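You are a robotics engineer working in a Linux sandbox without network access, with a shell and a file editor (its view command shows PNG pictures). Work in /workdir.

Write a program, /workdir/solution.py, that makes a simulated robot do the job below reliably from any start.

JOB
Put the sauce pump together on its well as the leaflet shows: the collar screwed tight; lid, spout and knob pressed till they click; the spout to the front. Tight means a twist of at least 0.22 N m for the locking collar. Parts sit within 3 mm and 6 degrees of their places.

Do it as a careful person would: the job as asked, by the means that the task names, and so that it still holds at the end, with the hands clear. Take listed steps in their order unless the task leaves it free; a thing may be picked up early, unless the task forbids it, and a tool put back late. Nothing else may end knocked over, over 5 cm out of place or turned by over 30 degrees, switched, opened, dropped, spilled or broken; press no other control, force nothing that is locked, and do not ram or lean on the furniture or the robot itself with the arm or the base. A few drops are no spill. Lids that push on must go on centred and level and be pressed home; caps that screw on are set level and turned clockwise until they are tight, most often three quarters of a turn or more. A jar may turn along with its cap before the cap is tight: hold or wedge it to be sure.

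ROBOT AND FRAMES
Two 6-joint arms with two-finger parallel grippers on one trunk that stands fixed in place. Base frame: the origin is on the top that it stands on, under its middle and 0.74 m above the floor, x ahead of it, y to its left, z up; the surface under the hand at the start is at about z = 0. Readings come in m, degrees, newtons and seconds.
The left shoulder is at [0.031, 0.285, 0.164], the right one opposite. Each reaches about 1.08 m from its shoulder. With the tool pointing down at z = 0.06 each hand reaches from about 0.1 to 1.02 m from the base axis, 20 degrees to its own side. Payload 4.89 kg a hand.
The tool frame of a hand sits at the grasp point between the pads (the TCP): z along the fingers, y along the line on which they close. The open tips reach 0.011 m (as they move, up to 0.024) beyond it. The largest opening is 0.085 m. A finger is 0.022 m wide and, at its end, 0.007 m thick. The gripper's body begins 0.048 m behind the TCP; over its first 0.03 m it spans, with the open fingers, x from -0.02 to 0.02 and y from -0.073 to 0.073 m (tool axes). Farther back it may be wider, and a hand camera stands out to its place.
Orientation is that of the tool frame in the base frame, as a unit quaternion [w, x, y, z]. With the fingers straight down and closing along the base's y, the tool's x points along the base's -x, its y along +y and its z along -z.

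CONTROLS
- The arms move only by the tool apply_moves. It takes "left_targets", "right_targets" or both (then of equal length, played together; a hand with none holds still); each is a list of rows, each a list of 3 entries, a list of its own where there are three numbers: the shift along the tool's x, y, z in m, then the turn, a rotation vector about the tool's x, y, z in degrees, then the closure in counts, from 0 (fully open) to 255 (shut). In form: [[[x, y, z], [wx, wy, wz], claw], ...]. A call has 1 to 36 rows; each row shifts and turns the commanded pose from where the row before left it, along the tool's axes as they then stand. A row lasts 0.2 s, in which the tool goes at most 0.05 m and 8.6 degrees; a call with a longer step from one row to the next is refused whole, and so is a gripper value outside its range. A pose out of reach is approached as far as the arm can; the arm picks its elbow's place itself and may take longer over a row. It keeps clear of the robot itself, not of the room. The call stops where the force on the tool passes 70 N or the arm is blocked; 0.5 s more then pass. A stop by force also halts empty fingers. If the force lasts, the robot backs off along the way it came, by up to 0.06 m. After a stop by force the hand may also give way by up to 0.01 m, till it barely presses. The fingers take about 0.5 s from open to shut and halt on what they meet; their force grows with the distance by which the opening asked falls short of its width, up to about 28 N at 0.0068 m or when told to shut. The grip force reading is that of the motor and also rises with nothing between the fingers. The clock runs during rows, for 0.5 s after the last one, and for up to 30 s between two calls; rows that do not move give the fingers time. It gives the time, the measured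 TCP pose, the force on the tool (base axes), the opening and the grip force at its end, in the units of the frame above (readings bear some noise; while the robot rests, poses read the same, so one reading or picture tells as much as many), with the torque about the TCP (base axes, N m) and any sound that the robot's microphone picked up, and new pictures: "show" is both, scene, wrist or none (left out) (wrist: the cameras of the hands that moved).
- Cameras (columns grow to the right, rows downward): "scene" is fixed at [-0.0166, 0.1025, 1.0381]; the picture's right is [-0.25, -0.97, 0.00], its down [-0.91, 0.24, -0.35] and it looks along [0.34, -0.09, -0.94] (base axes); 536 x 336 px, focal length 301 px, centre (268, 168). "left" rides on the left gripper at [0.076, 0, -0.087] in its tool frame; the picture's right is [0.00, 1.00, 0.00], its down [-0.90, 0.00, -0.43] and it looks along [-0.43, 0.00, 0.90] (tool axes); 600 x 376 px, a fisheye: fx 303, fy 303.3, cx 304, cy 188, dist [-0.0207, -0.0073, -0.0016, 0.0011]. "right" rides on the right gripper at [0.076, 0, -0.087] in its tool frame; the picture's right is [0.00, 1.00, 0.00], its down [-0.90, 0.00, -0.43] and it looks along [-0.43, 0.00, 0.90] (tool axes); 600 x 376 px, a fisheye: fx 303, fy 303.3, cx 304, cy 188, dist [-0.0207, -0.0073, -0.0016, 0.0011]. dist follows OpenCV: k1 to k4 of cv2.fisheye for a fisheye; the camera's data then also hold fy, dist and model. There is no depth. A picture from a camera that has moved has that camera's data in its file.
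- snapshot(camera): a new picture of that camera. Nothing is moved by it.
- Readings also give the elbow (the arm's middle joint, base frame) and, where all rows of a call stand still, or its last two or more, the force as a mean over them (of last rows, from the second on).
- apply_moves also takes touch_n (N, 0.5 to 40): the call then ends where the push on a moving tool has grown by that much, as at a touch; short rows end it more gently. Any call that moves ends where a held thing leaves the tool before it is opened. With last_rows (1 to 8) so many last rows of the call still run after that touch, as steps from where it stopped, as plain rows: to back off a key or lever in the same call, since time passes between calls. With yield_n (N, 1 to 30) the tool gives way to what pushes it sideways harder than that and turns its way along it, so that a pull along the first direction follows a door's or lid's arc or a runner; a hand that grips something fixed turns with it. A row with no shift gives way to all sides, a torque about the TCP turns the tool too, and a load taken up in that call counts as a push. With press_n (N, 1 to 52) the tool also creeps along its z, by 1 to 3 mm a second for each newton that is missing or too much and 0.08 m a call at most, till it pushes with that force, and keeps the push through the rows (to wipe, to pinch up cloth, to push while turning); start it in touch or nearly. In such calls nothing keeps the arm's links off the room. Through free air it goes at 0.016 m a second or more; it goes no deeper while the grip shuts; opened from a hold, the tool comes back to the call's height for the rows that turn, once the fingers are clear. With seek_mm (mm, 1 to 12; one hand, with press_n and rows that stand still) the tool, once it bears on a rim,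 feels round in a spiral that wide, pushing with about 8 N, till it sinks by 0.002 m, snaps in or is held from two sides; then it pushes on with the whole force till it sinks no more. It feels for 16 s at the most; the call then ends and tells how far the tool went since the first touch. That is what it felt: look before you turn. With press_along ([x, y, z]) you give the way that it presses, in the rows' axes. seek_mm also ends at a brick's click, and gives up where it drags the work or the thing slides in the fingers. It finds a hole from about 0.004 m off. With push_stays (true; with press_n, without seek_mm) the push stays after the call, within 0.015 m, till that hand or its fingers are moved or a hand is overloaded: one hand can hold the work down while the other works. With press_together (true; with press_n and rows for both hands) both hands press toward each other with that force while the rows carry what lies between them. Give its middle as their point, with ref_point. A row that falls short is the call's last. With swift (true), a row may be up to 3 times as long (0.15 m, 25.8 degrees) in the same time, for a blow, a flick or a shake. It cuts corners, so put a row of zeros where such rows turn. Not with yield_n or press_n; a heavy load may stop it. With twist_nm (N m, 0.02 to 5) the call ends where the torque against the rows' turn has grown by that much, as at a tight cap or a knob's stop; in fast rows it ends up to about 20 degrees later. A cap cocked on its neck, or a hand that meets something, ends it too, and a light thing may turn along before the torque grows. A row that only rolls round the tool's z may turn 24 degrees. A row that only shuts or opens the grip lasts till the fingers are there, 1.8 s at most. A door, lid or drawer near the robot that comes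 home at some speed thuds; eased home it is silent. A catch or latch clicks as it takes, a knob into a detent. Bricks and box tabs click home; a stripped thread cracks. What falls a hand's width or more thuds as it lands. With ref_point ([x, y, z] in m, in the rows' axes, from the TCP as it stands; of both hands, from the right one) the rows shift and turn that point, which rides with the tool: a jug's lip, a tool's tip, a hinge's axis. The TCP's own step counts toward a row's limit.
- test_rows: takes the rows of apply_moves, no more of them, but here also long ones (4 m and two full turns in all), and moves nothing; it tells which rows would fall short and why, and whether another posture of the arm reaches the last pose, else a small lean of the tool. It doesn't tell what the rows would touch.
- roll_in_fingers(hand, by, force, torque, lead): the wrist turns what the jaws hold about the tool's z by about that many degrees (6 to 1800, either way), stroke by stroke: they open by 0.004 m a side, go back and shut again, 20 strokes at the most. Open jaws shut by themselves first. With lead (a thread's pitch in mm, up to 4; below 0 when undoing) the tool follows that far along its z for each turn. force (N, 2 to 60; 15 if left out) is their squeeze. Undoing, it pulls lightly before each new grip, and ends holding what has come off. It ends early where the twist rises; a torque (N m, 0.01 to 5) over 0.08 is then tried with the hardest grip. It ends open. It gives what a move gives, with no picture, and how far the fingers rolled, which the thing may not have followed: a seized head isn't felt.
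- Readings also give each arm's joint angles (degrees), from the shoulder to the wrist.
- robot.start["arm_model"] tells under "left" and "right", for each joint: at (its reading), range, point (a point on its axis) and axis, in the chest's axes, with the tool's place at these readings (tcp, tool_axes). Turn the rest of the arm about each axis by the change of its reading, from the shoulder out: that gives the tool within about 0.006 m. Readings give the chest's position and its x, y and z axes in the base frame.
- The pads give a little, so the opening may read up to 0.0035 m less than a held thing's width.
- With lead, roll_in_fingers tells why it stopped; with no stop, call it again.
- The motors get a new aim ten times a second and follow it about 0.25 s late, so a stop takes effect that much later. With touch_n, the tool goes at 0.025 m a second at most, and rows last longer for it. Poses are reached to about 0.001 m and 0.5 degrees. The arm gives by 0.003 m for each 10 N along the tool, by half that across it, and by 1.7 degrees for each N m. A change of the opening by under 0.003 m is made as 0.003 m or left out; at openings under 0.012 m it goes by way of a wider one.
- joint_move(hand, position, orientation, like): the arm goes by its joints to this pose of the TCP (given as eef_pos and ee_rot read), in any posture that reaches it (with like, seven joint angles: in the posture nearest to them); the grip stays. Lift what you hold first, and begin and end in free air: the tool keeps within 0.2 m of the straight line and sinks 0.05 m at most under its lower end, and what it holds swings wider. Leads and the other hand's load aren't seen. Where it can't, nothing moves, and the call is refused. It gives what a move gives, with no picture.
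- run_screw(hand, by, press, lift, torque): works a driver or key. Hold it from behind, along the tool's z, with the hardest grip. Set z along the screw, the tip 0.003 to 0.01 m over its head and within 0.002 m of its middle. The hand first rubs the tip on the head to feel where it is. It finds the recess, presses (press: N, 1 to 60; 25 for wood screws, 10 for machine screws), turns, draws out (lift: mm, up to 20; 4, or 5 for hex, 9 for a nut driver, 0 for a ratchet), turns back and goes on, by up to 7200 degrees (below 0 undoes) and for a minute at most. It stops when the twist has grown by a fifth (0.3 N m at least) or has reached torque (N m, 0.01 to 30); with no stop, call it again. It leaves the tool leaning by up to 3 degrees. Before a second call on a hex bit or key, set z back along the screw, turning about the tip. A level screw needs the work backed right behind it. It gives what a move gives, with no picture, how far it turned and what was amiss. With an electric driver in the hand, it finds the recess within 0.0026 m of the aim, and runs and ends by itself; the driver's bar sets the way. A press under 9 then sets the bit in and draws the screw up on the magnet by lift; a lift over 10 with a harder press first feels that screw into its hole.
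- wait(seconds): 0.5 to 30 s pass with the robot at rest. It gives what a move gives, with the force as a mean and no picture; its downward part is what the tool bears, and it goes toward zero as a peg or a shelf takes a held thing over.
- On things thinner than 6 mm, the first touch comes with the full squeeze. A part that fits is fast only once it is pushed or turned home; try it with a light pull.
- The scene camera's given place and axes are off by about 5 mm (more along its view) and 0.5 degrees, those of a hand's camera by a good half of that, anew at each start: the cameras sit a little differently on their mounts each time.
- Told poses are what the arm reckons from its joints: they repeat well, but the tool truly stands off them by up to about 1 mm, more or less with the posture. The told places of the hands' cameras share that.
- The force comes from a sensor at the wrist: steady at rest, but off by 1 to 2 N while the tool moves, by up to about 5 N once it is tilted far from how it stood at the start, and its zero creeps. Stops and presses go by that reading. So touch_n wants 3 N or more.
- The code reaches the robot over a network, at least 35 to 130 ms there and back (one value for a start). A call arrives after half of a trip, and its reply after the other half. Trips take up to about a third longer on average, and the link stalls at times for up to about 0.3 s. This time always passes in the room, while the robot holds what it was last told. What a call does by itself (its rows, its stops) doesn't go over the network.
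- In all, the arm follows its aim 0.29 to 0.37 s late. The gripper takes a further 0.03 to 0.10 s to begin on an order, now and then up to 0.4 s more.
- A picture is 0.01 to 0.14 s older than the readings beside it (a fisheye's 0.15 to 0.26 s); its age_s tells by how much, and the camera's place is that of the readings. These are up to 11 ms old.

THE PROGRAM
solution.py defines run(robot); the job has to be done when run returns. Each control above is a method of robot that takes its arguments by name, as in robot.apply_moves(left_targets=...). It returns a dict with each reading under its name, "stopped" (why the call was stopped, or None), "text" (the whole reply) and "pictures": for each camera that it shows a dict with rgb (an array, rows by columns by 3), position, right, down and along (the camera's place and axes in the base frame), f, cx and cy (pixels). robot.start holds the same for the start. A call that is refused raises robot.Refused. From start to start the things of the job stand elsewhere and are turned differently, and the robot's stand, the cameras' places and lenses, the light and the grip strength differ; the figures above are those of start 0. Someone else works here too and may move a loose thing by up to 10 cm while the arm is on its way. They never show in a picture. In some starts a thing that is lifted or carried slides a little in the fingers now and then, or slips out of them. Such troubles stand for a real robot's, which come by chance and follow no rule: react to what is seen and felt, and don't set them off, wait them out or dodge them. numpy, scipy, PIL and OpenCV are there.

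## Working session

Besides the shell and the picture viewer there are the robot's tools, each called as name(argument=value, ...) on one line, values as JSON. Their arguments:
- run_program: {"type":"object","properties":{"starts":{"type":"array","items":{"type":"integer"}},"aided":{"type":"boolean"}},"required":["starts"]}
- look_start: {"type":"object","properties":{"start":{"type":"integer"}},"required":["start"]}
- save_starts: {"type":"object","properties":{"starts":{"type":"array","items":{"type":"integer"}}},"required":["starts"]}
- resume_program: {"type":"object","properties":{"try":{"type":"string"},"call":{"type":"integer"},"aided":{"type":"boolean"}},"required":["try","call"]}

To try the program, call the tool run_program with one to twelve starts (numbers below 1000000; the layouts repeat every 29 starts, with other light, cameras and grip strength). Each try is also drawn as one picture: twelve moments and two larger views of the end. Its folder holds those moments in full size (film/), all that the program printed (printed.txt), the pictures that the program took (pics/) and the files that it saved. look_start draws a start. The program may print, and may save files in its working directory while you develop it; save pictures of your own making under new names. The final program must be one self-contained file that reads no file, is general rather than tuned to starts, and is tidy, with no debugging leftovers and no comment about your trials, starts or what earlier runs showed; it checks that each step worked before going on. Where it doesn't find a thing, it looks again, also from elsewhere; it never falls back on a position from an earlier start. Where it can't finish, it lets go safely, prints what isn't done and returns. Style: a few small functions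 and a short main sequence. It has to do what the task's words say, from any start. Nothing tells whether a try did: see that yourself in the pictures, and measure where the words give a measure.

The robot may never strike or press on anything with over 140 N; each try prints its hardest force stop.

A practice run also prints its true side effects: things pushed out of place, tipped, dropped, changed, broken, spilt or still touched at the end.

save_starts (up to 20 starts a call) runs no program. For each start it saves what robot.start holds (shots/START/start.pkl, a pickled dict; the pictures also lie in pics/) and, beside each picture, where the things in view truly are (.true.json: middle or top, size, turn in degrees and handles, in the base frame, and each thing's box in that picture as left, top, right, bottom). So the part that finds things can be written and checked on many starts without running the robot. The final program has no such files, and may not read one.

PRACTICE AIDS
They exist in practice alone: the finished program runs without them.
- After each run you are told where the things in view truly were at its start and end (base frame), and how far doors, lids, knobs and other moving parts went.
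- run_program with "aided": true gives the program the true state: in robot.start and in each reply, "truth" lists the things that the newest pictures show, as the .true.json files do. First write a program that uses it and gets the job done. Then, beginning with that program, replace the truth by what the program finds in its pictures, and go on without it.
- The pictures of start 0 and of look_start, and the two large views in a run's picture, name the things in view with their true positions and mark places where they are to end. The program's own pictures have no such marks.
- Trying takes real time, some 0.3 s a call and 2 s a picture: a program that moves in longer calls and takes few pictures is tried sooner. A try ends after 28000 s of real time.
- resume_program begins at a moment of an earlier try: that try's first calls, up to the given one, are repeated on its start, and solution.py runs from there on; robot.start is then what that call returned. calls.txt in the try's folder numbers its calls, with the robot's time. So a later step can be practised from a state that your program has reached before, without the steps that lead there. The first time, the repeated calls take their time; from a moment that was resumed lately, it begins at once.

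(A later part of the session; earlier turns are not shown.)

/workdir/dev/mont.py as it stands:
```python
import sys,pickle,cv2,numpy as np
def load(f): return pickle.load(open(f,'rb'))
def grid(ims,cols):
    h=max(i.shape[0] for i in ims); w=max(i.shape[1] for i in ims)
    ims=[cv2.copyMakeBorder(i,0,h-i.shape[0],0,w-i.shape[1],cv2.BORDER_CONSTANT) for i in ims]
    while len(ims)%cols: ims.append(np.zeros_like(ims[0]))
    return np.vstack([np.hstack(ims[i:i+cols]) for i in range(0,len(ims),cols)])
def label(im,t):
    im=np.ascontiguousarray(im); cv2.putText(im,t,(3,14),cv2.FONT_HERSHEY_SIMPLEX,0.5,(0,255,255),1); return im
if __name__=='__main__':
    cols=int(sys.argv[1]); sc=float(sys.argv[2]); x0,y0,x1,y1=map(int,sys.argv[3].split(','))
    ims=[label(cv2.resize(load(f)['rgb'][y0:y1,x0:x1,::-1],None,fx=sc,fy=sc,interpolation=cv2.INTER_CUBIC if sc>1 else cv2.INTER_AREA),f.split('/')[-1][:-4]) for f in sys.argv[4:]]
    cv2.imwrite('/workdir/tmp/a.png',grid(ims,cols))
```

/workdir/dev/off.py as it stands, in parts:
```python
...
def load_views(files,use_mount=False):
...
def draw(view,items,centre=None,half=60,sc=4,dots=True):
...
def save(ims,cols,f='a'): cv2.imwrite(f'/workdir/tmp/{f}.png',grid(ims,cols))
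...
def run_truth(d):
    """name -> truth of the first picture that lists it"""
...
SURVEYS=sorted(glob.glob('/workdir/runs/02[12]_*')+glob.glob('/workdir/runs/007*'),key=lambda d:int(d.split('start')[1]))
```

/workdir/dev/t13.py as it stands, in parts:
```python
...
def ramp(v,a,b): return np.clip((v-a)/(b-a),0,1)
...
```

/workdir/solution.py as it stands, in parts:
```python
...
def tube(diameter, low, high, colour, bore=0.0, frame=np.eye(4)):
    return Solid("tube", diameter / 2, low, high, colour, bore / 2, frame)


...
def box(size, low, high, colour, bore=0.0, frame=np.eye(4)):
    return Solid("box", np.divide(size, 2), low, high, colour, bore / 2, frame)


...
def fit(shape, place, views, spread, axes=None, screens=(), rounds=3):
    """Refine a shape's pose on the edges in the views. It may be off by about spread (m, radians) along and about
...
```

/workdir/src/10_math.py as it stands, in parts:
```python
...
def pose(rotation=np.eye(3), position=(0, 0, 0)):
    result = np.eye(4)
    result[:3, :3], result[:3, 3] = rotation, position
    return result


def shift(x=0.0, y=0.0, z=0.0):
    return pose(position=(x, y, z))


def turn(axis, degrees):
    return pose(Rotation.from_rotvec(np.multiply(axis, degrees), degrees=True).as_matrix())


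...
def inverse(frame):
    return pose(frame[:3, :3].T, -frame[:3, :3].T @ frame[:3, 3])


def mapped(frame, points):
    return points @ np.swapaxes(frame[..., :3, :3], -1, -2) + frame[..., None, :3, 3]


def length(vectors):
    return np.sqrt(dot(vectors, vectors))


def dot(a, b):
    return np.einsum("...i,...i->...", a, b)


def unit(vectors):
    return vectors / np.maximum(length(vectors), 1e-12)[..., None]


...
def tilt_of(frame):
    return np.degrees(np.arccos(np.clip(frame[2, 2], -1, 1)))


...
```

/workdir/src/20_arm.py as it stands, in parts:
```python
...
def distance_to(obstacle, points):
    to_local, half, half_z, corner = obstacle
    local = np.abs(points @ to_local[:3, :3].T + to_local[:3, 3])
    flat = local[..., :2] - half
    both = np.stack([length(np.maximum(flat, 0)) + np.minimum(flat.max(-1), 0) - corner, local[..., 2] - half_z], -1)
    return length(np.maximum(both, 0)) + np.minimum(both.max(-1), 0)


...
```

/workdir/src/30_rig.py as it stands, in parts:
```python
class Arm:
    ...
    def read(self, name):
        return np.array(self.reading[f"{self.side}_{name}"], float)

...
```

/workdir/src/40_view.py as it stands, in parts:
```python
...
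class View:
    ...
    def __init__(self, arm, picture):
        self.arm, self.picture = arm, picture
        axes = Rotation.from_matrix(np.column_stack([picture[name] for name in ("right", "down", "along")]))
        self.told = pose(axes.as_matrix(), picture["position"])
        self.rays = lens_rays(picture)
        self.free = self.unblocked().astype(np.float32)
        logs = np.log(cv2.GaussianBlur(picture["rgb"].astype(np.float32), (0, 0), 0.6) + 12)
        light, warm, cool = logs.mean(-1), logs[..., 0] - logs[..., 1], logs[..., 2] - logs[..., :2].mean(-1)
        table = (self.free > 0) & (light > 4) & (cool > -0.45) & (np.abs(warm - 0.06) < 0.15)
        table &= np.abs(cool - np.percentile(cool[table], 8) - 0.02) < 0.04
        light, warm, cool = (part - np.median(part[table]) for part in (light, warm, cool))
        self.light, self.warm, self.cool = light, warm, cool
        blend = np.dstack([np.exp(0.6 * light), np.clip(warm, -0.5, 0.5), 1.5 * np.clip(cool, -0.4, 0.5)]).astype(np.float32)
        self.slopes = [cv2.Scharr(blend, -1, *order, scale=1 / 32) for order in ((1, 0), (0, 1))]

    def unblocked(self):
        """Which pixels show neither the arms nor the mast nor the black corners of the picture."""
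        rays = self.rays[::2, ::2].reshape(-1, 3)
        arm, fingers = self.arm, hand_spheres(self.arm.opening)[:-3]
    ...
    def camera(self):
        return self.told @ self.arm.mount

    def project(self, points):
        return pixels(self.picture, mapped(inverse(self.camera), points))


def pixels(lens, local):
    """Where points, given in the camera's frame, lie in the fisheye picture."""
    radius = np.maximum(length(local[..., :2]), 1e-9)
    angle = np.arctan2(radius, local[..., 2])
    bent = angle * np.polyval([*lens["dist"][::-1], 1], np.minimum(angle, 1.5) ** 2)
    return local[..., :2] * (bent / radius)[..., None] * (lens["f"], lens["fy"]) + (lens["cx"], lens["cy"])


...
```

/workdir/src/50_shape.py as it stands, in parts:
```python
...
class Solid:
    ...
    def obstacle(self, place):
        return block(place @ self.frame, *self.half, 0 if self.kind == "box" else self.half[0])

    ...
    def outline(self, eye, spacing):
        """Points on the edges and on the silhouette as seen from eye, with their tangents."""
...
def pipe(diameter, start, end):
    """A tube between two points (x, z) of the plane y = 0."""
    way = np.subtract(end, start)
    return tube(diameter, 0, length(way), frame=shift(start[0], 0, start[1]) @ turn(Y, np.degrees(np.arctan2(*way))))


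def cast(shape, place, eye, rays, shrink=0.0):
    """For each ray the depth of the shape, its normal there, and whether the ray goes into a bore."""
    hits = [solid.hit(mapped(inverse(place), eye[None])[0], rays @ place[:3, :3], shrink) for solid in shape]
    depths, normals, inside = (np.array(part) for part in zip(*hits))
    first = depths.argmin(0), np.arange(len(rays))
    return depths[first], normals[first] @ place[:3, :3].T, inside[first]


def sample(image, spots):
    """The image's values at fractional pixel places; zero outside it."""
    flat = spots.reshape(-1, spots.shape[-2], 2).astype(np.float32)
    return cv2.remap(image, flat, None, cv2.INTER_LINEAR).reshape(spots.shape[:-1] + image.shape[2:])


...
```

View /workdir/tmp/a.png

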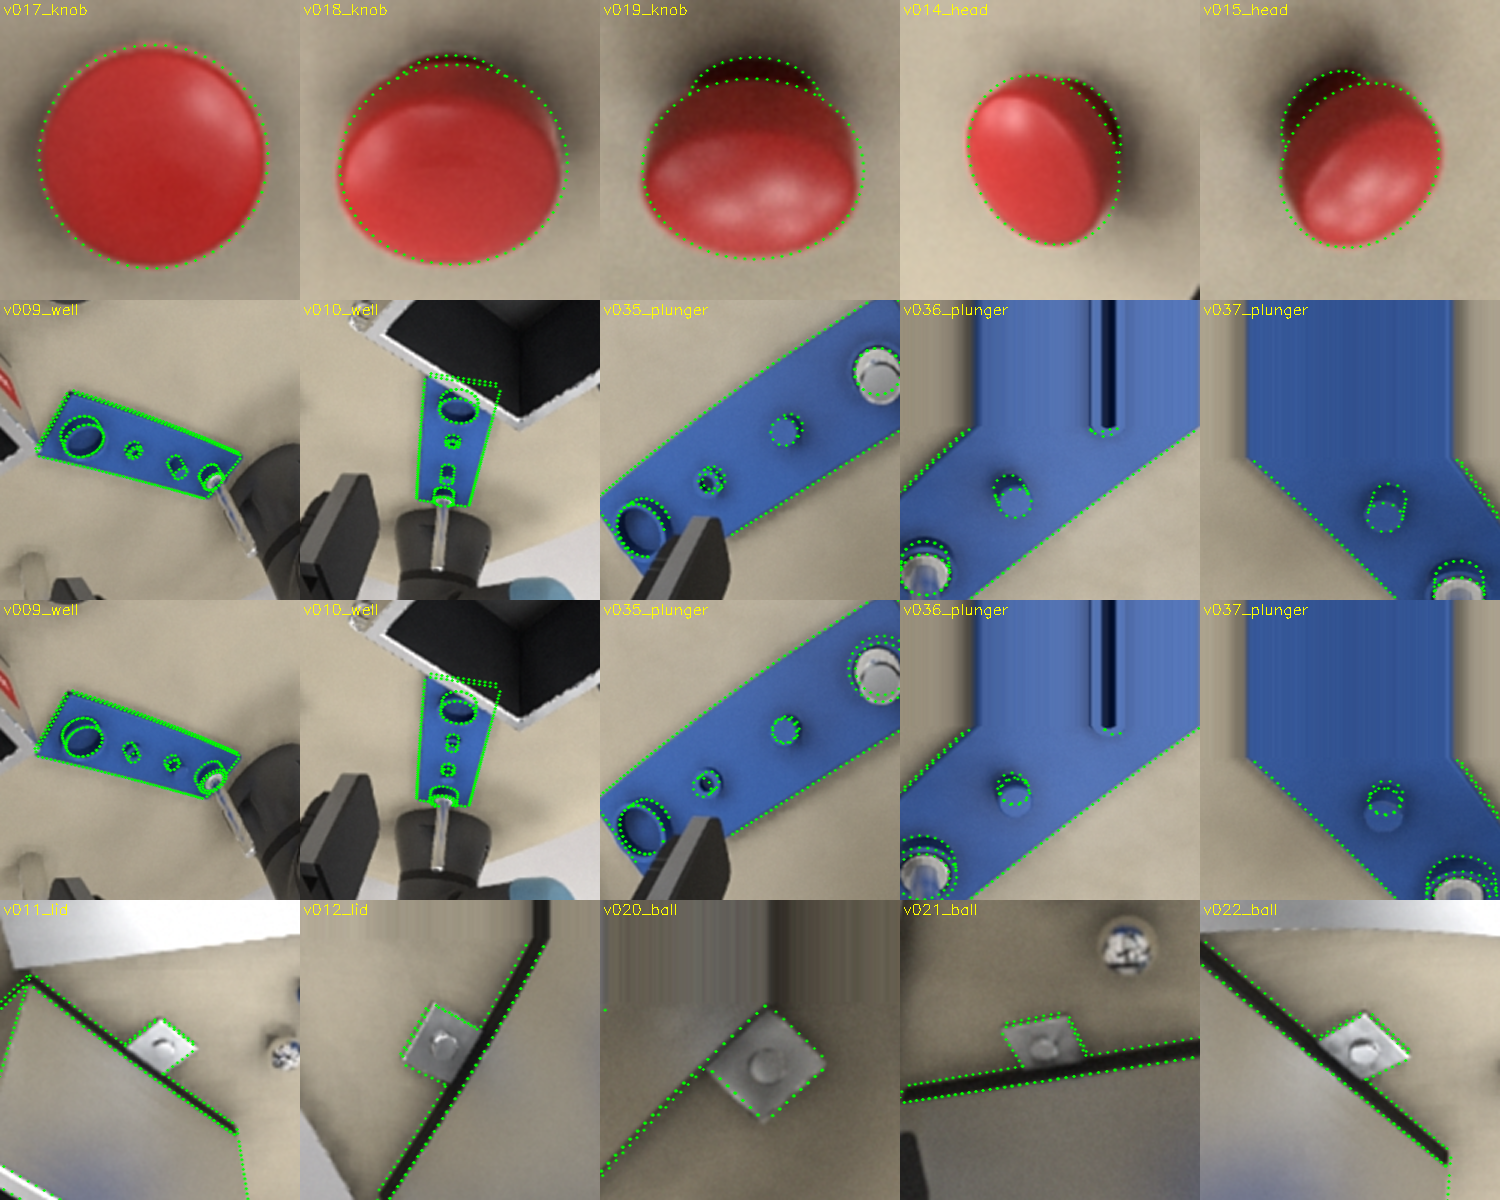

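```bash
cd /workdir && cat > src/60_parts.py <<'E'


# ---------------------------------------------------------------- the things of the job (origin: middle of the foot)

class Kind:
    """What a thing looks like. leans: the turns in which it may rest; repeat: after how many degrees it looks the same."""

    def __init__(self, colour, shape, leans=(), repeat=0):
        self.colour, self.shape, self.repeat = colour, shape, repeat
        self.points = np.vstack([solid.outline(eye, solid.half.max() / 6)[0] for solid in shape for eye in (X, Y, Z)])
        self.middle = (self.points.min(0) + self.points.max(0)) / 2
        self.size = np.ptp(self.points, axis=0).max()
        self.rests = [np.eye(4)] + [shift(z=-mapped(lean, self.points)[:, 2].min()) @ lean for lean in leans]


KINDS = {
    "well": Kind("metal", [box(0.13, 0.008, 0.098, 0.1105), box(0.13, 0, 0.008), box((0.023, 0.174), 0, 0.002)], repeat=180),
    "leaflet": Kind("metal", [box((0.002, 0.42), 0, 0.299, frame=shift(-0.0958, 0, 0.0046) @ turn(Y, 30)),
                              box((0.193, 0.42), 0, 0.004)], repeat=360),
    "long board": Kind("blue", [box((0.25, 0.07), 0, 0.008)], repeat=180),
    "short board": Kind("blue", [box((0.24, 0.07), 0, 0.008)], repeat=180),
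    "lid": Kind("metal", [tube(0.044, 0.011, 0.033, 0.034), box(0.13, 0.0085, 0.011), box(0.108, 0, 0.0085)], repeat=90),
    "knob": Kind("red", [tube(0.0375, 0.0125, 0.0235), tube(0.024, 0, 0.0125)], [turn(Y, 96), turn(Y, 62), turn(Y, 180)]),
    "ring": Kind("yellow", [tube(0.0255, 0, 0.015, 0.014)], [turn(Y, 90)]),
    "collar": Kind("dark", [tube(0.0515, 0, 0.025, 0.0145)]),
    "spout": Kind("metal", [tube(0.028, 0, 0.034), tube(0.009, 0.034, 0.043), pipe(0.0085, (0.012, 0.0245), (0.084, 0.0243)),
                            pipe(0.0085, (0.084, 0.0243), (0.097, 0.0056))], [turn(Y, 6) @ turn(X, a) for a in (90, -90)], 360),
    "barrel": Kind("metal", [tube(0.0415, 0.085, 0.095, 0.027), tube(0.0315, 0, 0.085)], [turn(Y, 86.6)]),
    "spring": Kind("metal", [tube(0.022, 0, 0.05, 0.018)], [turn(Y, 90)]),
    "plunger": Kind("metal", [tube(0.0135, 0.011, 0.105), tube(0.0245, 0, 0.011)], [turn(Y, 93.3)]),
    "ball": Kind("metal", [ball(0.016, 0, 0.016)]),
}
BOARDS = ("long board", "short board")
E
cat > src/65_find.py <<'E'


# ---------------------------------------------------------------- finding things

def template(kind, rest):
    """Points on the top of a resting thing and round it, with weights that are positive on it and negative round it."""
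    corners, cell = mapped(rest, kind.points), max(0.001, kind.size / 80)
    margin = max(0.008, kind.size / 9)
    axes = [np.arange(low - margin, high + margin, cell) for low, high in zip(corners.min(0)[:2], corners.max(0)[:2])]
    grid = np.dstack(np.meshgrid(*axes, [0]))
    rays = unit(grid.reshape(-1, 3) - 20 * Z)
    depth, normals, in_bore = (part.reshape(*grid.shape[:2], -1) for part in cast(kind.shape, rest, 20 * Z, rays))
    top = (np.isfinite(depth) & ~in_bore)[..., 0] & (normals[..., 2] > 0.45)
    apart, nearest = distance_transform_edt(~top, cell, return_indices=True)
    grid[..., 2] = 20 + (depth[..., 0] * rays[:, 2].reshape(top.shape))[tuple(nearest)]
    rng, count = np.random.default_rng(0), 70
    inside, around = rng.choice(grid[top], count), rng.choice(grid[(apart > 0.35 * margin) & (apart < margin)], count)
    return inside, around


def evidence(scenes, colour, points):
    """How surely (-1 to 1) the views show that colour at the points, and how well they show the points at all."""
    total, weight = np.zeros(len(points)), np.zeros(len(points))
    for view, usable in scenes:
        local = mapped(inverse(view.camera), points).astype(np.float32)
        columns, rows = np.clip(pixels(view.picture, local) + 0.5, 0, np.subtract(usable.shape[::-1], 1)).astype(int).T
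        sure = usable[rows, columns] * np.minimum(0.1 / dot(local, local), 2)
        total, weight = total + sure * (2 * view.colours[colour][rows, columns] - 1), weight + sure
    return total / (weight + 0.25)


def colour_match(scenes, kind, rest, places, cell):
    """How well (up to 1) the colours on and round a resting thing bear out each of the places."""
    points = np.round(mapped(places, np.vstack(template(kind, rest))) / cell).astype(int)
    _, first, back = np.unique(points @ (1, 2 ** 14, 2 ** 28), return_index=True, return_inverse=True)
    shown = evidence(scenes, kind.colour, points.reshape(-1, 3)[first] * cell)[back].reshape(len(places), 2, -1).mean(-1)
    return 0.6 * shown[:, 0] - 0.4 * shown[:, 1]


def usable_pixels(view, table, places):
    """Where a view shows the table's top, or something on it other than the robot and the things at places."""
    eye, rays = view.camera[:3, 3], view.rays[::2, ::2] @ view.camera[:3, :3].T.astype(np.float32)
    ground = eye[:2] - eye[2] * rays[..., :2] / np.minimum(rays[..., 2:], -1e-3)
    usable = view.free * cv2.resize(((ground > table[0]) & (ground < table[1])).all(-1).astype(np.float32), view.free.shape[::-1])
    for name, place in places.items():
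        for solid in KINDS[name].shape:
            points = mapped(place, solid.outline(mapped(inverse(place), eye[None])[0], solid.half.max() / 5)[0])
            points = points[unit(points - eye) @ view.camera[:3, 2] > 0.2]
            if len(points) > 2:
                hull = cv2.convexHull(view.project(points).astype(np.int32))
                cv2.polylines(cv2.fillConvexPoly(usable, hull, 0), [hull], True, 0, 5)
    return usable


def height_under(points, places):
    """The height of the table or board under each of the points."""
    heights = np.zeros(len(points))
    for name in set(BOARDS) & set(places):
        heights[distance_to(KINDS[name].shape[0].obstacle(places[name]), points * (1, 1, 0)) < 0.001] = 0.008
    return heights


def proposals(name, scenes, places, area):
    """The likeliest poses of a thing within area (lowest and highest x, y), by its colours: (match, rest, place)."""
    kind, found = KINDS[name], []
    cell = max(0.003, kind.size / 22)
    ground = np.stack(np.meshgrid(*(np.arange(low, high, cell) for low, high in zip(*area)), [0.0]), -1).reshape(-1, 3)
    ground[:, 2] = height_under(ground, places)
    for rest in kind.rests:
        inside, around = template(kind, rest)
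        anchor = inside[(length(inside[:, None] - around).min(-1) - 0.2 * length(inside - inside.mean(0))).argmax()]
        merit = evidence(scenes, kind.colour, ground + anchor[2] * Z)
        seeds = ground[np.argsort(-merit)[:min(900, (merit > -0.1).sum())]]
        span = kind.repeat or (0 if tilt_of(rest) % 180 < 1 else 360)
        turns = np.array([turn(Z, yaw) @ shift(*-anchor[:2]) for yaw in np.arange(0, max(span, 1), 7.5) - span / 2])
        trials = (np.array([shift(*seed) for seed in seeds]).reshape(-1, 1, 4, 4) @ turns).reshape(-1, 4, 4)
        match = colour_match(scenes, kind, rest, trials, cell / 2) if len(trials) else np.zeros(0)
        for _ in range(3):
            if len(match) and match.max() > 0.1:
                best = trials[match.argmax()]
                found.append((match.max(), rest, best))
                match[length(mapped(trials, inside[:8]) - mapped(best, inside[:8])).mean(-1) < max(0.008, kind.size / 6)] = 0
    return sorted(found, key=lambda option: -option[0])


def nearest_views(scenes, kind, place, count=4):
    """The views that show most of a thing."""
    points = mapped(place, kind.points)
    shown = [sample(usable, view.project(points)[None]).mean() / length(view.camera[:3, 3] - points.mean(0)) for view, usable in scenes]
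    return [scenes[index][0] for index in np.argsort(shown)[::-1][:count] if shown[index] > 0.3 * max(shown)]


def search(name, views, table, places, area):
    """The pose of a thing that the views bear out best, and how well (0 to 1); places tells the known things."""
    kind = KINDS[name]
    others = {other: place for other, place in places.items() if other != name and (name in BOARDS or other not in BOARDS)}
    scenes = [(view, usable_pixels(view, table, others)) for view in views]
    screens = [(KINDS[other].shape[:1], place) for other, place in others.items() if other in ("well", "leaflet")]
    results = [(0.0, None, 0, 0)]
    options = proposals(name, scenes, {other: place for other, place in places.items() if other not in (name,) and name not in BOARDS}, area)
    for match, rest, place in options[:5]:
        if match > 0.6 * options[0][0]:
            off = max(0.004, kind.size / 30)
            middle = pose(position=mapped(place @ rest, kind.middle[None])[0])
            found, sharpness = fit(kind.shape, place @ rest, nearest_views(scenes, kind, place @ rest),
                                   (off, off, 0.001, 0.003, 0.003, 0.07), middle, screens)
            match = colour_match(scenes, kind, rest, (found @ inverse(rest))[None], 0.0005)[0]
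            results.append((np.sqrt(max(match, 0) * sharpness), found, match, sharpness))
    return sorted(results, key=lambda result: -result[0])
E
python3 - <<'E'
s=open('/workdir/src/40_view.py').read()
s=s.replace('''        self.light, self.warm, self.cool = light, warm, cool
''','''        self.light, self.warm, self.cool = light, warm, cool
        blue, red = ramp(cool, 0.35, 0.55), ramp(warm, 0.3, 0.6)
        grey = ramp(cool, 0.03, 0.09) * (1 - cv2.dilate(blue, np.ones((3, 3)))) * (1 - red)
        self.colours = {"blue": blue, "red": red, "yellow": ramp(cool, -0.15, -0.4) * (1 - red),
                        "dark": grey * ramp(light, -0.1, -0.4), "metal": grey * ramp(light, -1.1, -0.6),
                        "table": ramp(np.abs(cool), 0.06, 0.04) * ramp(np.abs(warm), 0.08, 0.05)}
''')
s=s.replace('''def pixels(lens, local):''','''def ramp(values, zero, one):
    return np.clip((values - zero) / (one - zero), 0, 1).astype(np.float32)


def pixels(lens, local):''')
open('/workdir/src/40_view.py','w').write(s)
E
cat >> dev/off.py <<'E'
SHAPES={n:k.shape for n,k in KINDS.items()}
def true_middle(T,name):
    key={'long board':'board','short board':'rack'}.get(name,name)
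    return np.array(T[key]['centre']) if key in T else None
E
cat > dev/t15.py <<'E'
exec(open('/workdir/dev/off.py').read())
want=sys.argv[1:]
for d in SURVEYS:
    if want and d.split('start')[1] not in want: continue
    T=run_truth(d); V=load_views(sorted(glob.glob(d+'/v*.pkl')))
    cells=np.stack(np.meshgrid(np.arange(-.2,.9,.02),np.arange(-1.1,1.1,.02),[0.]),-1).reshape(-1,3)
    ok=cells[evidence([(v,v.free) for v in V],'table',cells)>.4]
    table=np.percentile(ok[:,:2],(.5,99.5),axis=0); print(d,len(V),table.ravel())
    P={}
    for n in KINDS:
        t=time.time(); r=search(n,V,table,P,table); t=time.time()-t
        tm=true_middle(T,n); s=''
        for sc,p,m,e in r[:4]:
            if p is None: continue
            err=1000*length(mapped(p,KINDS[n].middle[None])[0]-tm) if tm is not None else -1
            s+=f' | {sc:.2f} ({m:.2f},{e:.2f}) err {err:.0f} t{tilt_of(p):.0f}'
        print(f'  {n:11s} {t:.1f}s',s)
        if r[0][0]>.25: P[n]=r[0][1]
    pickle.dump((P,table),open('/workdir/tmp/found%s.pkl'%d.split('start')[1],'wb'))
E
python3 dev/t15.py 1
```

```text
/workdir/runs/021_start1 13 [-0.06 -0.58  0.72  0.88]
  well        1.1s  | 0.57 (0.65,0.49) err -1 t0 | 0.18 (0.27,0.11) err -1 t0 | 0.14 (0.17,0.11) err -1 t0
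  leaflet     2.2s  | 0.43 (0.41,0.44) err 4 t0 | 0.30 (0.39,0.23) err 26 t0 | 0.25 (0.27,0.22) err 63 t0
  long board  0.8s  | 0.70 (0.76,0.64) err 505 t0 | 0.69 (0.76,0.63) err 9 t0 | 0.64 (0.73,0.56) err 8 t0
  short board 0.7s  | 0.66 (0.77,0.57) err 512 t0 | 0.61 (0.73,0.51) err 513 t0 | 0.49 (0.62,0.38) err 565 t0
  lid         0.7s  | 0.55 (0.80,0.38) err 4 t0 | 0.54 (0.77,0.38) err 5 t0 | 0.53 (0.77,0.37) err 3 t0
  knob        4.2s  | 0.67 (0.73,0.61) err 4 t0 | 0.58 (0.76,0.44) err 5 t62 | 0.57 (0.70,0.46) err 3 t180 | 0.54 (0.70,0.42) err 5 t62
  ring        1.6s  | 0.54 (0.54,0.53) err 3 t0 | 0.44 (0.52,0.38) err 6 t90 | 0.43 (0.51,0.36) err 6 t90 | 0.37 (0.39,0.36) err 9 t90
  collar      0.4s  | 0.66 (0.72,0.61) err 3 t0 | 0.65 (0.70,0.60) err 3 t0 | 0.62 (0.70,0.55) err 2 t0
  spout       4.6s  | 0.47 (0.66,0.33) err 3 t90 | 0.42 (0.59,0.29) err 13 t0 | 0.33 (0.44,0.25) err 6 t90 | 0.26 (0.35,0.20) err 50 t90
  barrel      1.8s  | 0.46 (0.60,0.36) err 4 t0
  spring      1.9s  | 0.35 (0.46,0.26) err 1 t90 | 0.34 (0.46,0.26) err 4 t90 | 0.22 (0.21,0.23) err 7 t90
  plunger     1.9s  | 0.30 (0.22,0.41) err 3 t0 | 0.19 (0.10,0.34) err 726 t93 | 0.16 (0.12,0.22) err 486 t93
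  ball        0.4s  | 0.40 (0.50,0.33) err 463 t0 | 0.31 (0.41,0.23) err 3 t0 | 0.00 (0.43,0.00) err 284 t0
```

```bash
cd /workdir && sed -i 's/for sc,p,m,e in r\[:4\]:/seen=[]\n        for sc,p,m,e in r:/; s/            if p is None: continue/            if p is None or len(seen)>1 or any(length(mapped(p,KINDS[n].points)-q).mean()<.008 or (n not in("spout","leaflet") and abs(p[2,2]-z)<.1 and length(mapped(p,KINDS[n].points).mean(0)-q.mean(0))<.008) for q,z in seen): continue\n            seen.append((mapped(p,KINDS[n].points),p[2,2]))/' dev/t15.py && export OMP_NUM_THREADS=1 OPENBLAS_NUM_THREADS=1; (python3 dev/t15.py 0 2 3 4 5 6 7 8 9 10 11 > tmp/o1.txt &  python3 dev/t15.py 12 13 14 16 19 20 21 23 24 25 26 27 > tmp/o2.txt; wait); cat tmp/o1.txt tmp/o2.txt | grep -v board | python3 -c "
import sys,re
for l in sys.stdin:
    if l.startswith('/'): print(l.strip()[14:]); continue
    p=l.split('|'); 
    if len(p)<2: print(l.rstrip()); continue
    f=lambda s:(float(s.split()[0]),float(s.split()[3]))
    a=f(p[1]); b=f(p[2]) if len(p)>2 else (0,0)
    if a[0]<.33 or a[1]>7 or b[0]>a[0]-.07: print(l.rstrip())
"
```

```text
007_start0 10 [-0.06 -0.74  0.72  0.72]
  spring      1.7s  | 0.35 (0.34,0.37) err 3 t0 | 0.29 (0.40,0.21) err 20 t90
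  plunger     1.6s  | 0.17 (0.14,0.22) err 349 t93 | 0.12 (0.08,0.19) err 298 t93
021_start2 13 [-0.08 -0.74  0.72  0.74]
  leaflet     2.0s  | 0.33 (0.40,0.28) err 6 t0 | 0.31 (0.37,0.25) err 40 t0
  spring      1.7s  | 0.17 (0.17,0.16) err 483 t0 | 0.15 (0.23,0.09) err 508 t90
  plunger     1.6s  | 0.22 (0.38,0.13) err 551 t93 | 0.19 (0.25,0.14) err 581 t93
  ball        0.4s  | 0.26 (0.33,0.21) err 194 t0 | 0.25 (0.41,0.16) err 253 t0
007_start3 11 [-0.06 -0.5   0.72  0.86]
  knob        3.5s  | 0.69 (0.68,0.71) err 2 t0 | 0.62 (0.79,0.49) err 3 t180
  ball        0.3s  | 0.41 (0.42,0.41) err 631 t0 | 0.36 (0.41,0.32) err 3 t0
021_start4 13 [-0.06 -0.78  0.74  0.68]
  plunger     1.6s  | 0.32 (0.26,0.39) err 8 t0 | 0.22 (0.15,0.30) err 1019 t93
  ball        0.3s  | 0.40 (0.47,0.34) err 262 t0 | 0.36 (0.43,0.30) err 331 t0
021_start5 13 [-0.12 -0.68  0.68  0.78]
  spring      1.6s  | 0.28 (0.36,0.21) err 20 t90 | 0.20 (0.38,0.11) err 14 t90
  plunger     1.5s  | 0.48 (0.47,0.48) err 8 t0
  ball        0.3s  | 0.34 (0.35,0.32) err 2 t0 | 0.33 (0.34,0.33) err 220 t0
021_start6 13 [-0.06 -0.6   0.72  0.88]
  knob        3.3s  | 0.73 (0.72,0.75) err 9 t0 | 0.66 (0.69,0.63) err 9 t62
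  ball        0.4s  | 0.39 (0.45,0.33) err 112 t0 | 0.25 (0.27,0.23) err 4 t0
021_start7 13 [-0.08 -0.5   0.72  1.  ]
  spring      1.7s  | 0.32 (0.34,0.30) err 2 t0 | 0.21 (0.33,0.13) err 14 t90
  plunger     1.7s  | 0.32 (0.26,0.39) err 9 t0
  ball        0.3s  | 0.34 (0.44,0.27) err 341 t0 | 0.27 (0.21,0.34) err 103 t0
021_start8 13 [-0.06 -0.58  0.72  0.88]
  knob        3.0s  | 0.62 (0.67,0.58) err 6 t0 | 0.57 (0.70,0.45) err 4 t180
  ring        1.4s  | 0.34 (0.26,0.43) err 3 t0 | 0.32 (0.30,0.33) err 7 t90
  spring      1.6s  | 0.28 (0.42,0.19) err 16 t90 | 0.28 (0.41,0.20) err 15 t90
  plunger     1.5s  | 0.23 (0.12,0.46) err 7 t0 | 0.19 (0.15,0.25) err 271 t93
  ball        0.3s  | 0.44 (0.51,0.38) err 184 t0 | 0.36 (0.35,0.37) err 176 t0
021_start9 13 [-0.06 -0.58  0.72  0.88]
  lid         0.6s  | 0.68 (0.84,0.55) err 9 t0
  ball        0.3s  | 0.42 (0.57,0.31) err 4 t0 | 0.38 (0.45,0.32) err 293 t0
021_start10 13 [-0.12 -0.64  0.68  0.84]
  leaflet     1.7s  | 0.40 (0.42,0.37) err 6 t0 | 0.36 (0.49,0.27) err 6 t0
  knob        3.7s  | 0.59 (0.62,0.56) err 3 t0 | 0.53 (0.63,0.44) err 5 t180
  ring        1.4s  | 0.42 (0.48,0.37) err 5 t90 | 0.40 (0.39,0.41) err 2 t0
  spring      1.7s  | 0.28 (0.31,0.25) err 2 t0 | 0.26 (0.39,0.17) err 17 t90
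  plunger     1.6s  | 0.41 (0.39,0.44) err 8 t0
  ball        0.4s  | 0.40 (0.46,0.35) err 243 t0 | 0.28 (0.33,0.24) err 232 t0
021_start11 13 [-0.12 -0.7   0.68  0.78]
  spring      1.7s  | 0.25 (0.30,0.20) err 20 t90 | 0.23 (0.36,0.15) err 15 t90
  plunger     1.6s  | 0.37 (0.33,0.41) err 8 t0 | 0.16 (0.18,0.14) err 212 t93
  ball        0.4s  | 0.41 (0.52,0.32) err 1 t0 | 0.37 (0.41,0.34) err 498 t0
021_start12 13 [-0.08 -0.78  0.72  0.68]
  leaflet     2.1s  | 0.38 (0.36,0.40) err 6 t0 | 0.34 (0.44,0.26) err 6 t0
  knob        3.8s  | 0.51 (0.57,0.45) err 7 t0 | 0.47 (0.55,0.40) err 8 t62
  ring        1.6s  | 0.47 (0.44,0.50) err 5 t0 | 0.40 (0.40,0.41) err 5 t90
  collar      0.4s  | 0.47 (0.59,0.37) err 5 t0 | 0.43 (0.47,0.39) err 6 t0
  spout       4.8s  | 0.34 (0.40,0.29) err 8 t90 | 0.28 (0.40,0.19) err 573 t0
  spring      1.9s  | 0.27 (0.24,0.30) err 3 t0 | 0.26 (0.39,0.17) err 14 t90
  plunger     2.0s  | 0.28 (0.22,0.37) err 3 t0 | 0.20 (0.20,0.20) err 326 t93
  ball        0.4s  | 0.30 (0.39,0.24) err 382 t0 | 0.30 (0.38,0.24) err 361 t0
021_start13 13 [-0.06 -0.78  0.72  0.7 ]
  ball        0.3s  | 0.36 (0.38,0.34) err 3 t0 | 0.32 (0.47,0.21) err 187 t0
022_start14 13 [-0.06 -0.68  0.72  0.78]
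  knob        3.4s  | 0.60 (0.58,0.63) err 4 t0 | 0.58 (0.65,0.51) err 2 t180
  spring      1.5s  | 0.29 (0.51,0.16) err 14 t90 | 0.25 (0.34,0.19) err 20 t90
  ball        0.3s  | 0.38 (0.45,0.33) err 344 t0 | 0.31 (0.34,0.28) err 3 t0
022_start16 8 [-0.12 -0.94  0.66  0.54]
  collar      0.2s  | 0.55 (0.50,0.61) err 8 t0
  spring      1.3s  | 0.25 (0.18,0.34) err 5 t0 | 0.23 (0.35,0.15) err 15 t90
  ball        0.2s  | 0.28 (0.39,0.20) err 172 t0 | 0.24 (0.33,0.18) err 653 t0
022_start19 13 [-0.08 -0.68  0.72  0.78]
  knob        2.7s  | 0.59 (0.65,0.54) err 9 t0 | 0.57 (0.62,0.53) err 7 t62
  plunger     1.6s  | 0.39 (0.36,0.42) err 9 t0
  ball        0.3s  | 0.42 (0.46,0.39) err 506 t0 | 0.31 (0.41,0.23) err 307 t0
022_start20 7 [-0.08 -0.48  0.72  0.92]
  leaflet     1.3s  | 0.27 (0.33,0.23) err 33 t0 | 0.22 (0.18,0.26) err 213 t0
  spout       3.2s  | 0.32 (0.36,0.29) err 52 t0 | 0.28 (0.30,0.26) err 56 t90
  spring      1.3s  | 0.18 (0.24,0.13) err 293 t0 | 0.17 (0.26,0.11) err 265 t0
  plunger     1.2s  | 0.32 (0.26,0.39) err 18 t0 | 0.17 (0.29,0.11) err 600 t93
  ball        0.2s  | 0.18 (0.33,0.10) err 580 t0 | 0.15 (0.22,0.11) err 572 t0
022_start21 13 [-0.08 -0.74  0.72  0.74]
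  leaflet     1.7s  | 0.42 (0.41,0.43) err 5 t0 | 0.37 (0.48,0.29) err 7 t0
  ring        1.3s  | 0.45 (0.47,0.44) err 7 t0 | 0.44 (0.55,0.35) err 4 t90
  spout       4.1s  | 0.40 (0.53,0.30) err 8 t90 | 0.26 (0.28,0.24) err 14 t90
  spring      1.5s  | 0.21 (0.25,0.18) err 16 t90 | 0.21 (0.13,0.33) err 6 t0
  ball        0.3s  | 0.33 (0.37,0.29) err 215 t0 | 0.33 (0.34,0.32) err 216 t0
022_start23 2 [ 0.14 -0.88  0.72  0.56]
  barrel      1.0s  | 0.16 (0.20,0.13) err 348 t0 | 0.14 (0.20,0.09) err 467 t87
  spring      1.0s  | 0.37 (0.53,0.25) err 16 t90
  plunger     1.0s  | 0.38 (0.36,0.41) err 10 t0
  ball        0.1s  | 0.45 (0.43,0.47) err 9 t0 | 0.00 (0.42,0.00) err 90 t0
007_start24 11 [-0.12 -0.6   0.68  0.88]
  leaflet     1.6s  | 0.23 (0.21,0.24) err 47 t0 | 0.16 (0.24,0.11) err 105 t0
  knob        3.2s  | 0.60 (0.60,0.61) err 2 t0 | 0.54 (0.55,0.52) err 4 t62
  collar      0.3s  | 0.49 (0.62,0.38) err 5 t0 | 0.49 (0.65,0.37) err 7 t0
  barrel      1.3s  | 0.39 (0.48,0.31) err 8 t87 | 0.35 (0.40,0.30) err 7 t87
  spring      1.3s  | 0.33 (0.44,0.25) err 314 t90
  plunger     1.3s  | 0.30 (0.42,0.21) err 410 t93 | 0.29 (0.40,0.22) err 358 t93
  ball        0.3s  | 0.30 (0.34,0.25) err 254 t0 | 0.24 (0.35,0.16) err 304 t0
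022_start25 13 [-0.06 -0.6   0.72  0.88]
  ring        1.4s  | 0.13 (0.06,0.28) err 309 t90 | 0.04 (0.01,0.25) err 566 t90
  plunger     1.5s  | 0.40 (0.38,0.43) err 9 t0
  ball        0.4s  | 0.49 (0.56,0.42) err 398 t0 | 0.37 (0.42,0.32) err 2 t0
022_start26 13 [-0.08 -0.58  0.72  0.9 ]
  plunger     1.5s  | 0.31 (0.25,0.39) err 12 t0 | 0.23 (0.19,0.28) err 431 t93
  ball        0.3s  | 0.35 (0.41,0.30) err 400 t0 | 0.35 (0.49,0.25) err 389 t0
022_start27 10 [-0.06 -0.58  0.72  0.88]
  knob        3.1s  | 0.75 (0.73,0.77) err 2 t0 | 0.68 (0.75,0.60) err 4 t62
  spring      1.5s  | 0.25 (0.40,0.15) err 15 t90
  ball        0.3s  | 0.38 (0.46,0.32) err 312 t0 | 0.32 (0.46,0.22) err 52 t0
```

```bash
cd /workdir && cat > dev/t16.py <<'E'
exec(open('/workdir/dev/off.py').read())
n=sys.argv[1]; ims=[]
for d in SURVEYS:
    s=d.split('start')[1]
    if s not in sys.argv[2:]: continue
    V=load_views(sorted(glob.glob(d+'/v*.pkl'))); P,table=pickle.load(open(f'tmp/found{s}.pkl','rb'))
    if n not in P: continue
    c=mapped(P[n],KINDS[n].middle[None])[0]; print(s,c)
    vs=nearest_views([(v,v.free) for v in V],KINDS[n],P[n],3); vs+=vs[:1]*(3-len(vs))
    ims+=[label(draw(v,[(SHAPES[n],P[n])],c,40,3),' '*14+s) for v in vs]
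save(ims,6)
E
python3 dev/t16.py ball 1 3 4 6 7 8 10 12 14 19 25 26
```

```text
1 [0.4845 0.4258 0.0081]
3 [0.5176 0.0895 0.0081]
4 [0.5325 0.1073 0.008 ]
6 [0.4667 0.0248 0.0081]
7 [ 0.5081 -0.0534  0.008 ]
8 [0.491  0.4251 0.0079]
10 [0.4823 0.412  0.0081]
12 [ 0.677  -0.2892  0.0081]
14 [0.4971 0.1649 0.008 ]
19 [0.531  0.3366 0.008 ]
25 [0.4694 0.4295 0.008 ]
26 [ 0.5191 -0.0266  0.0082]
```

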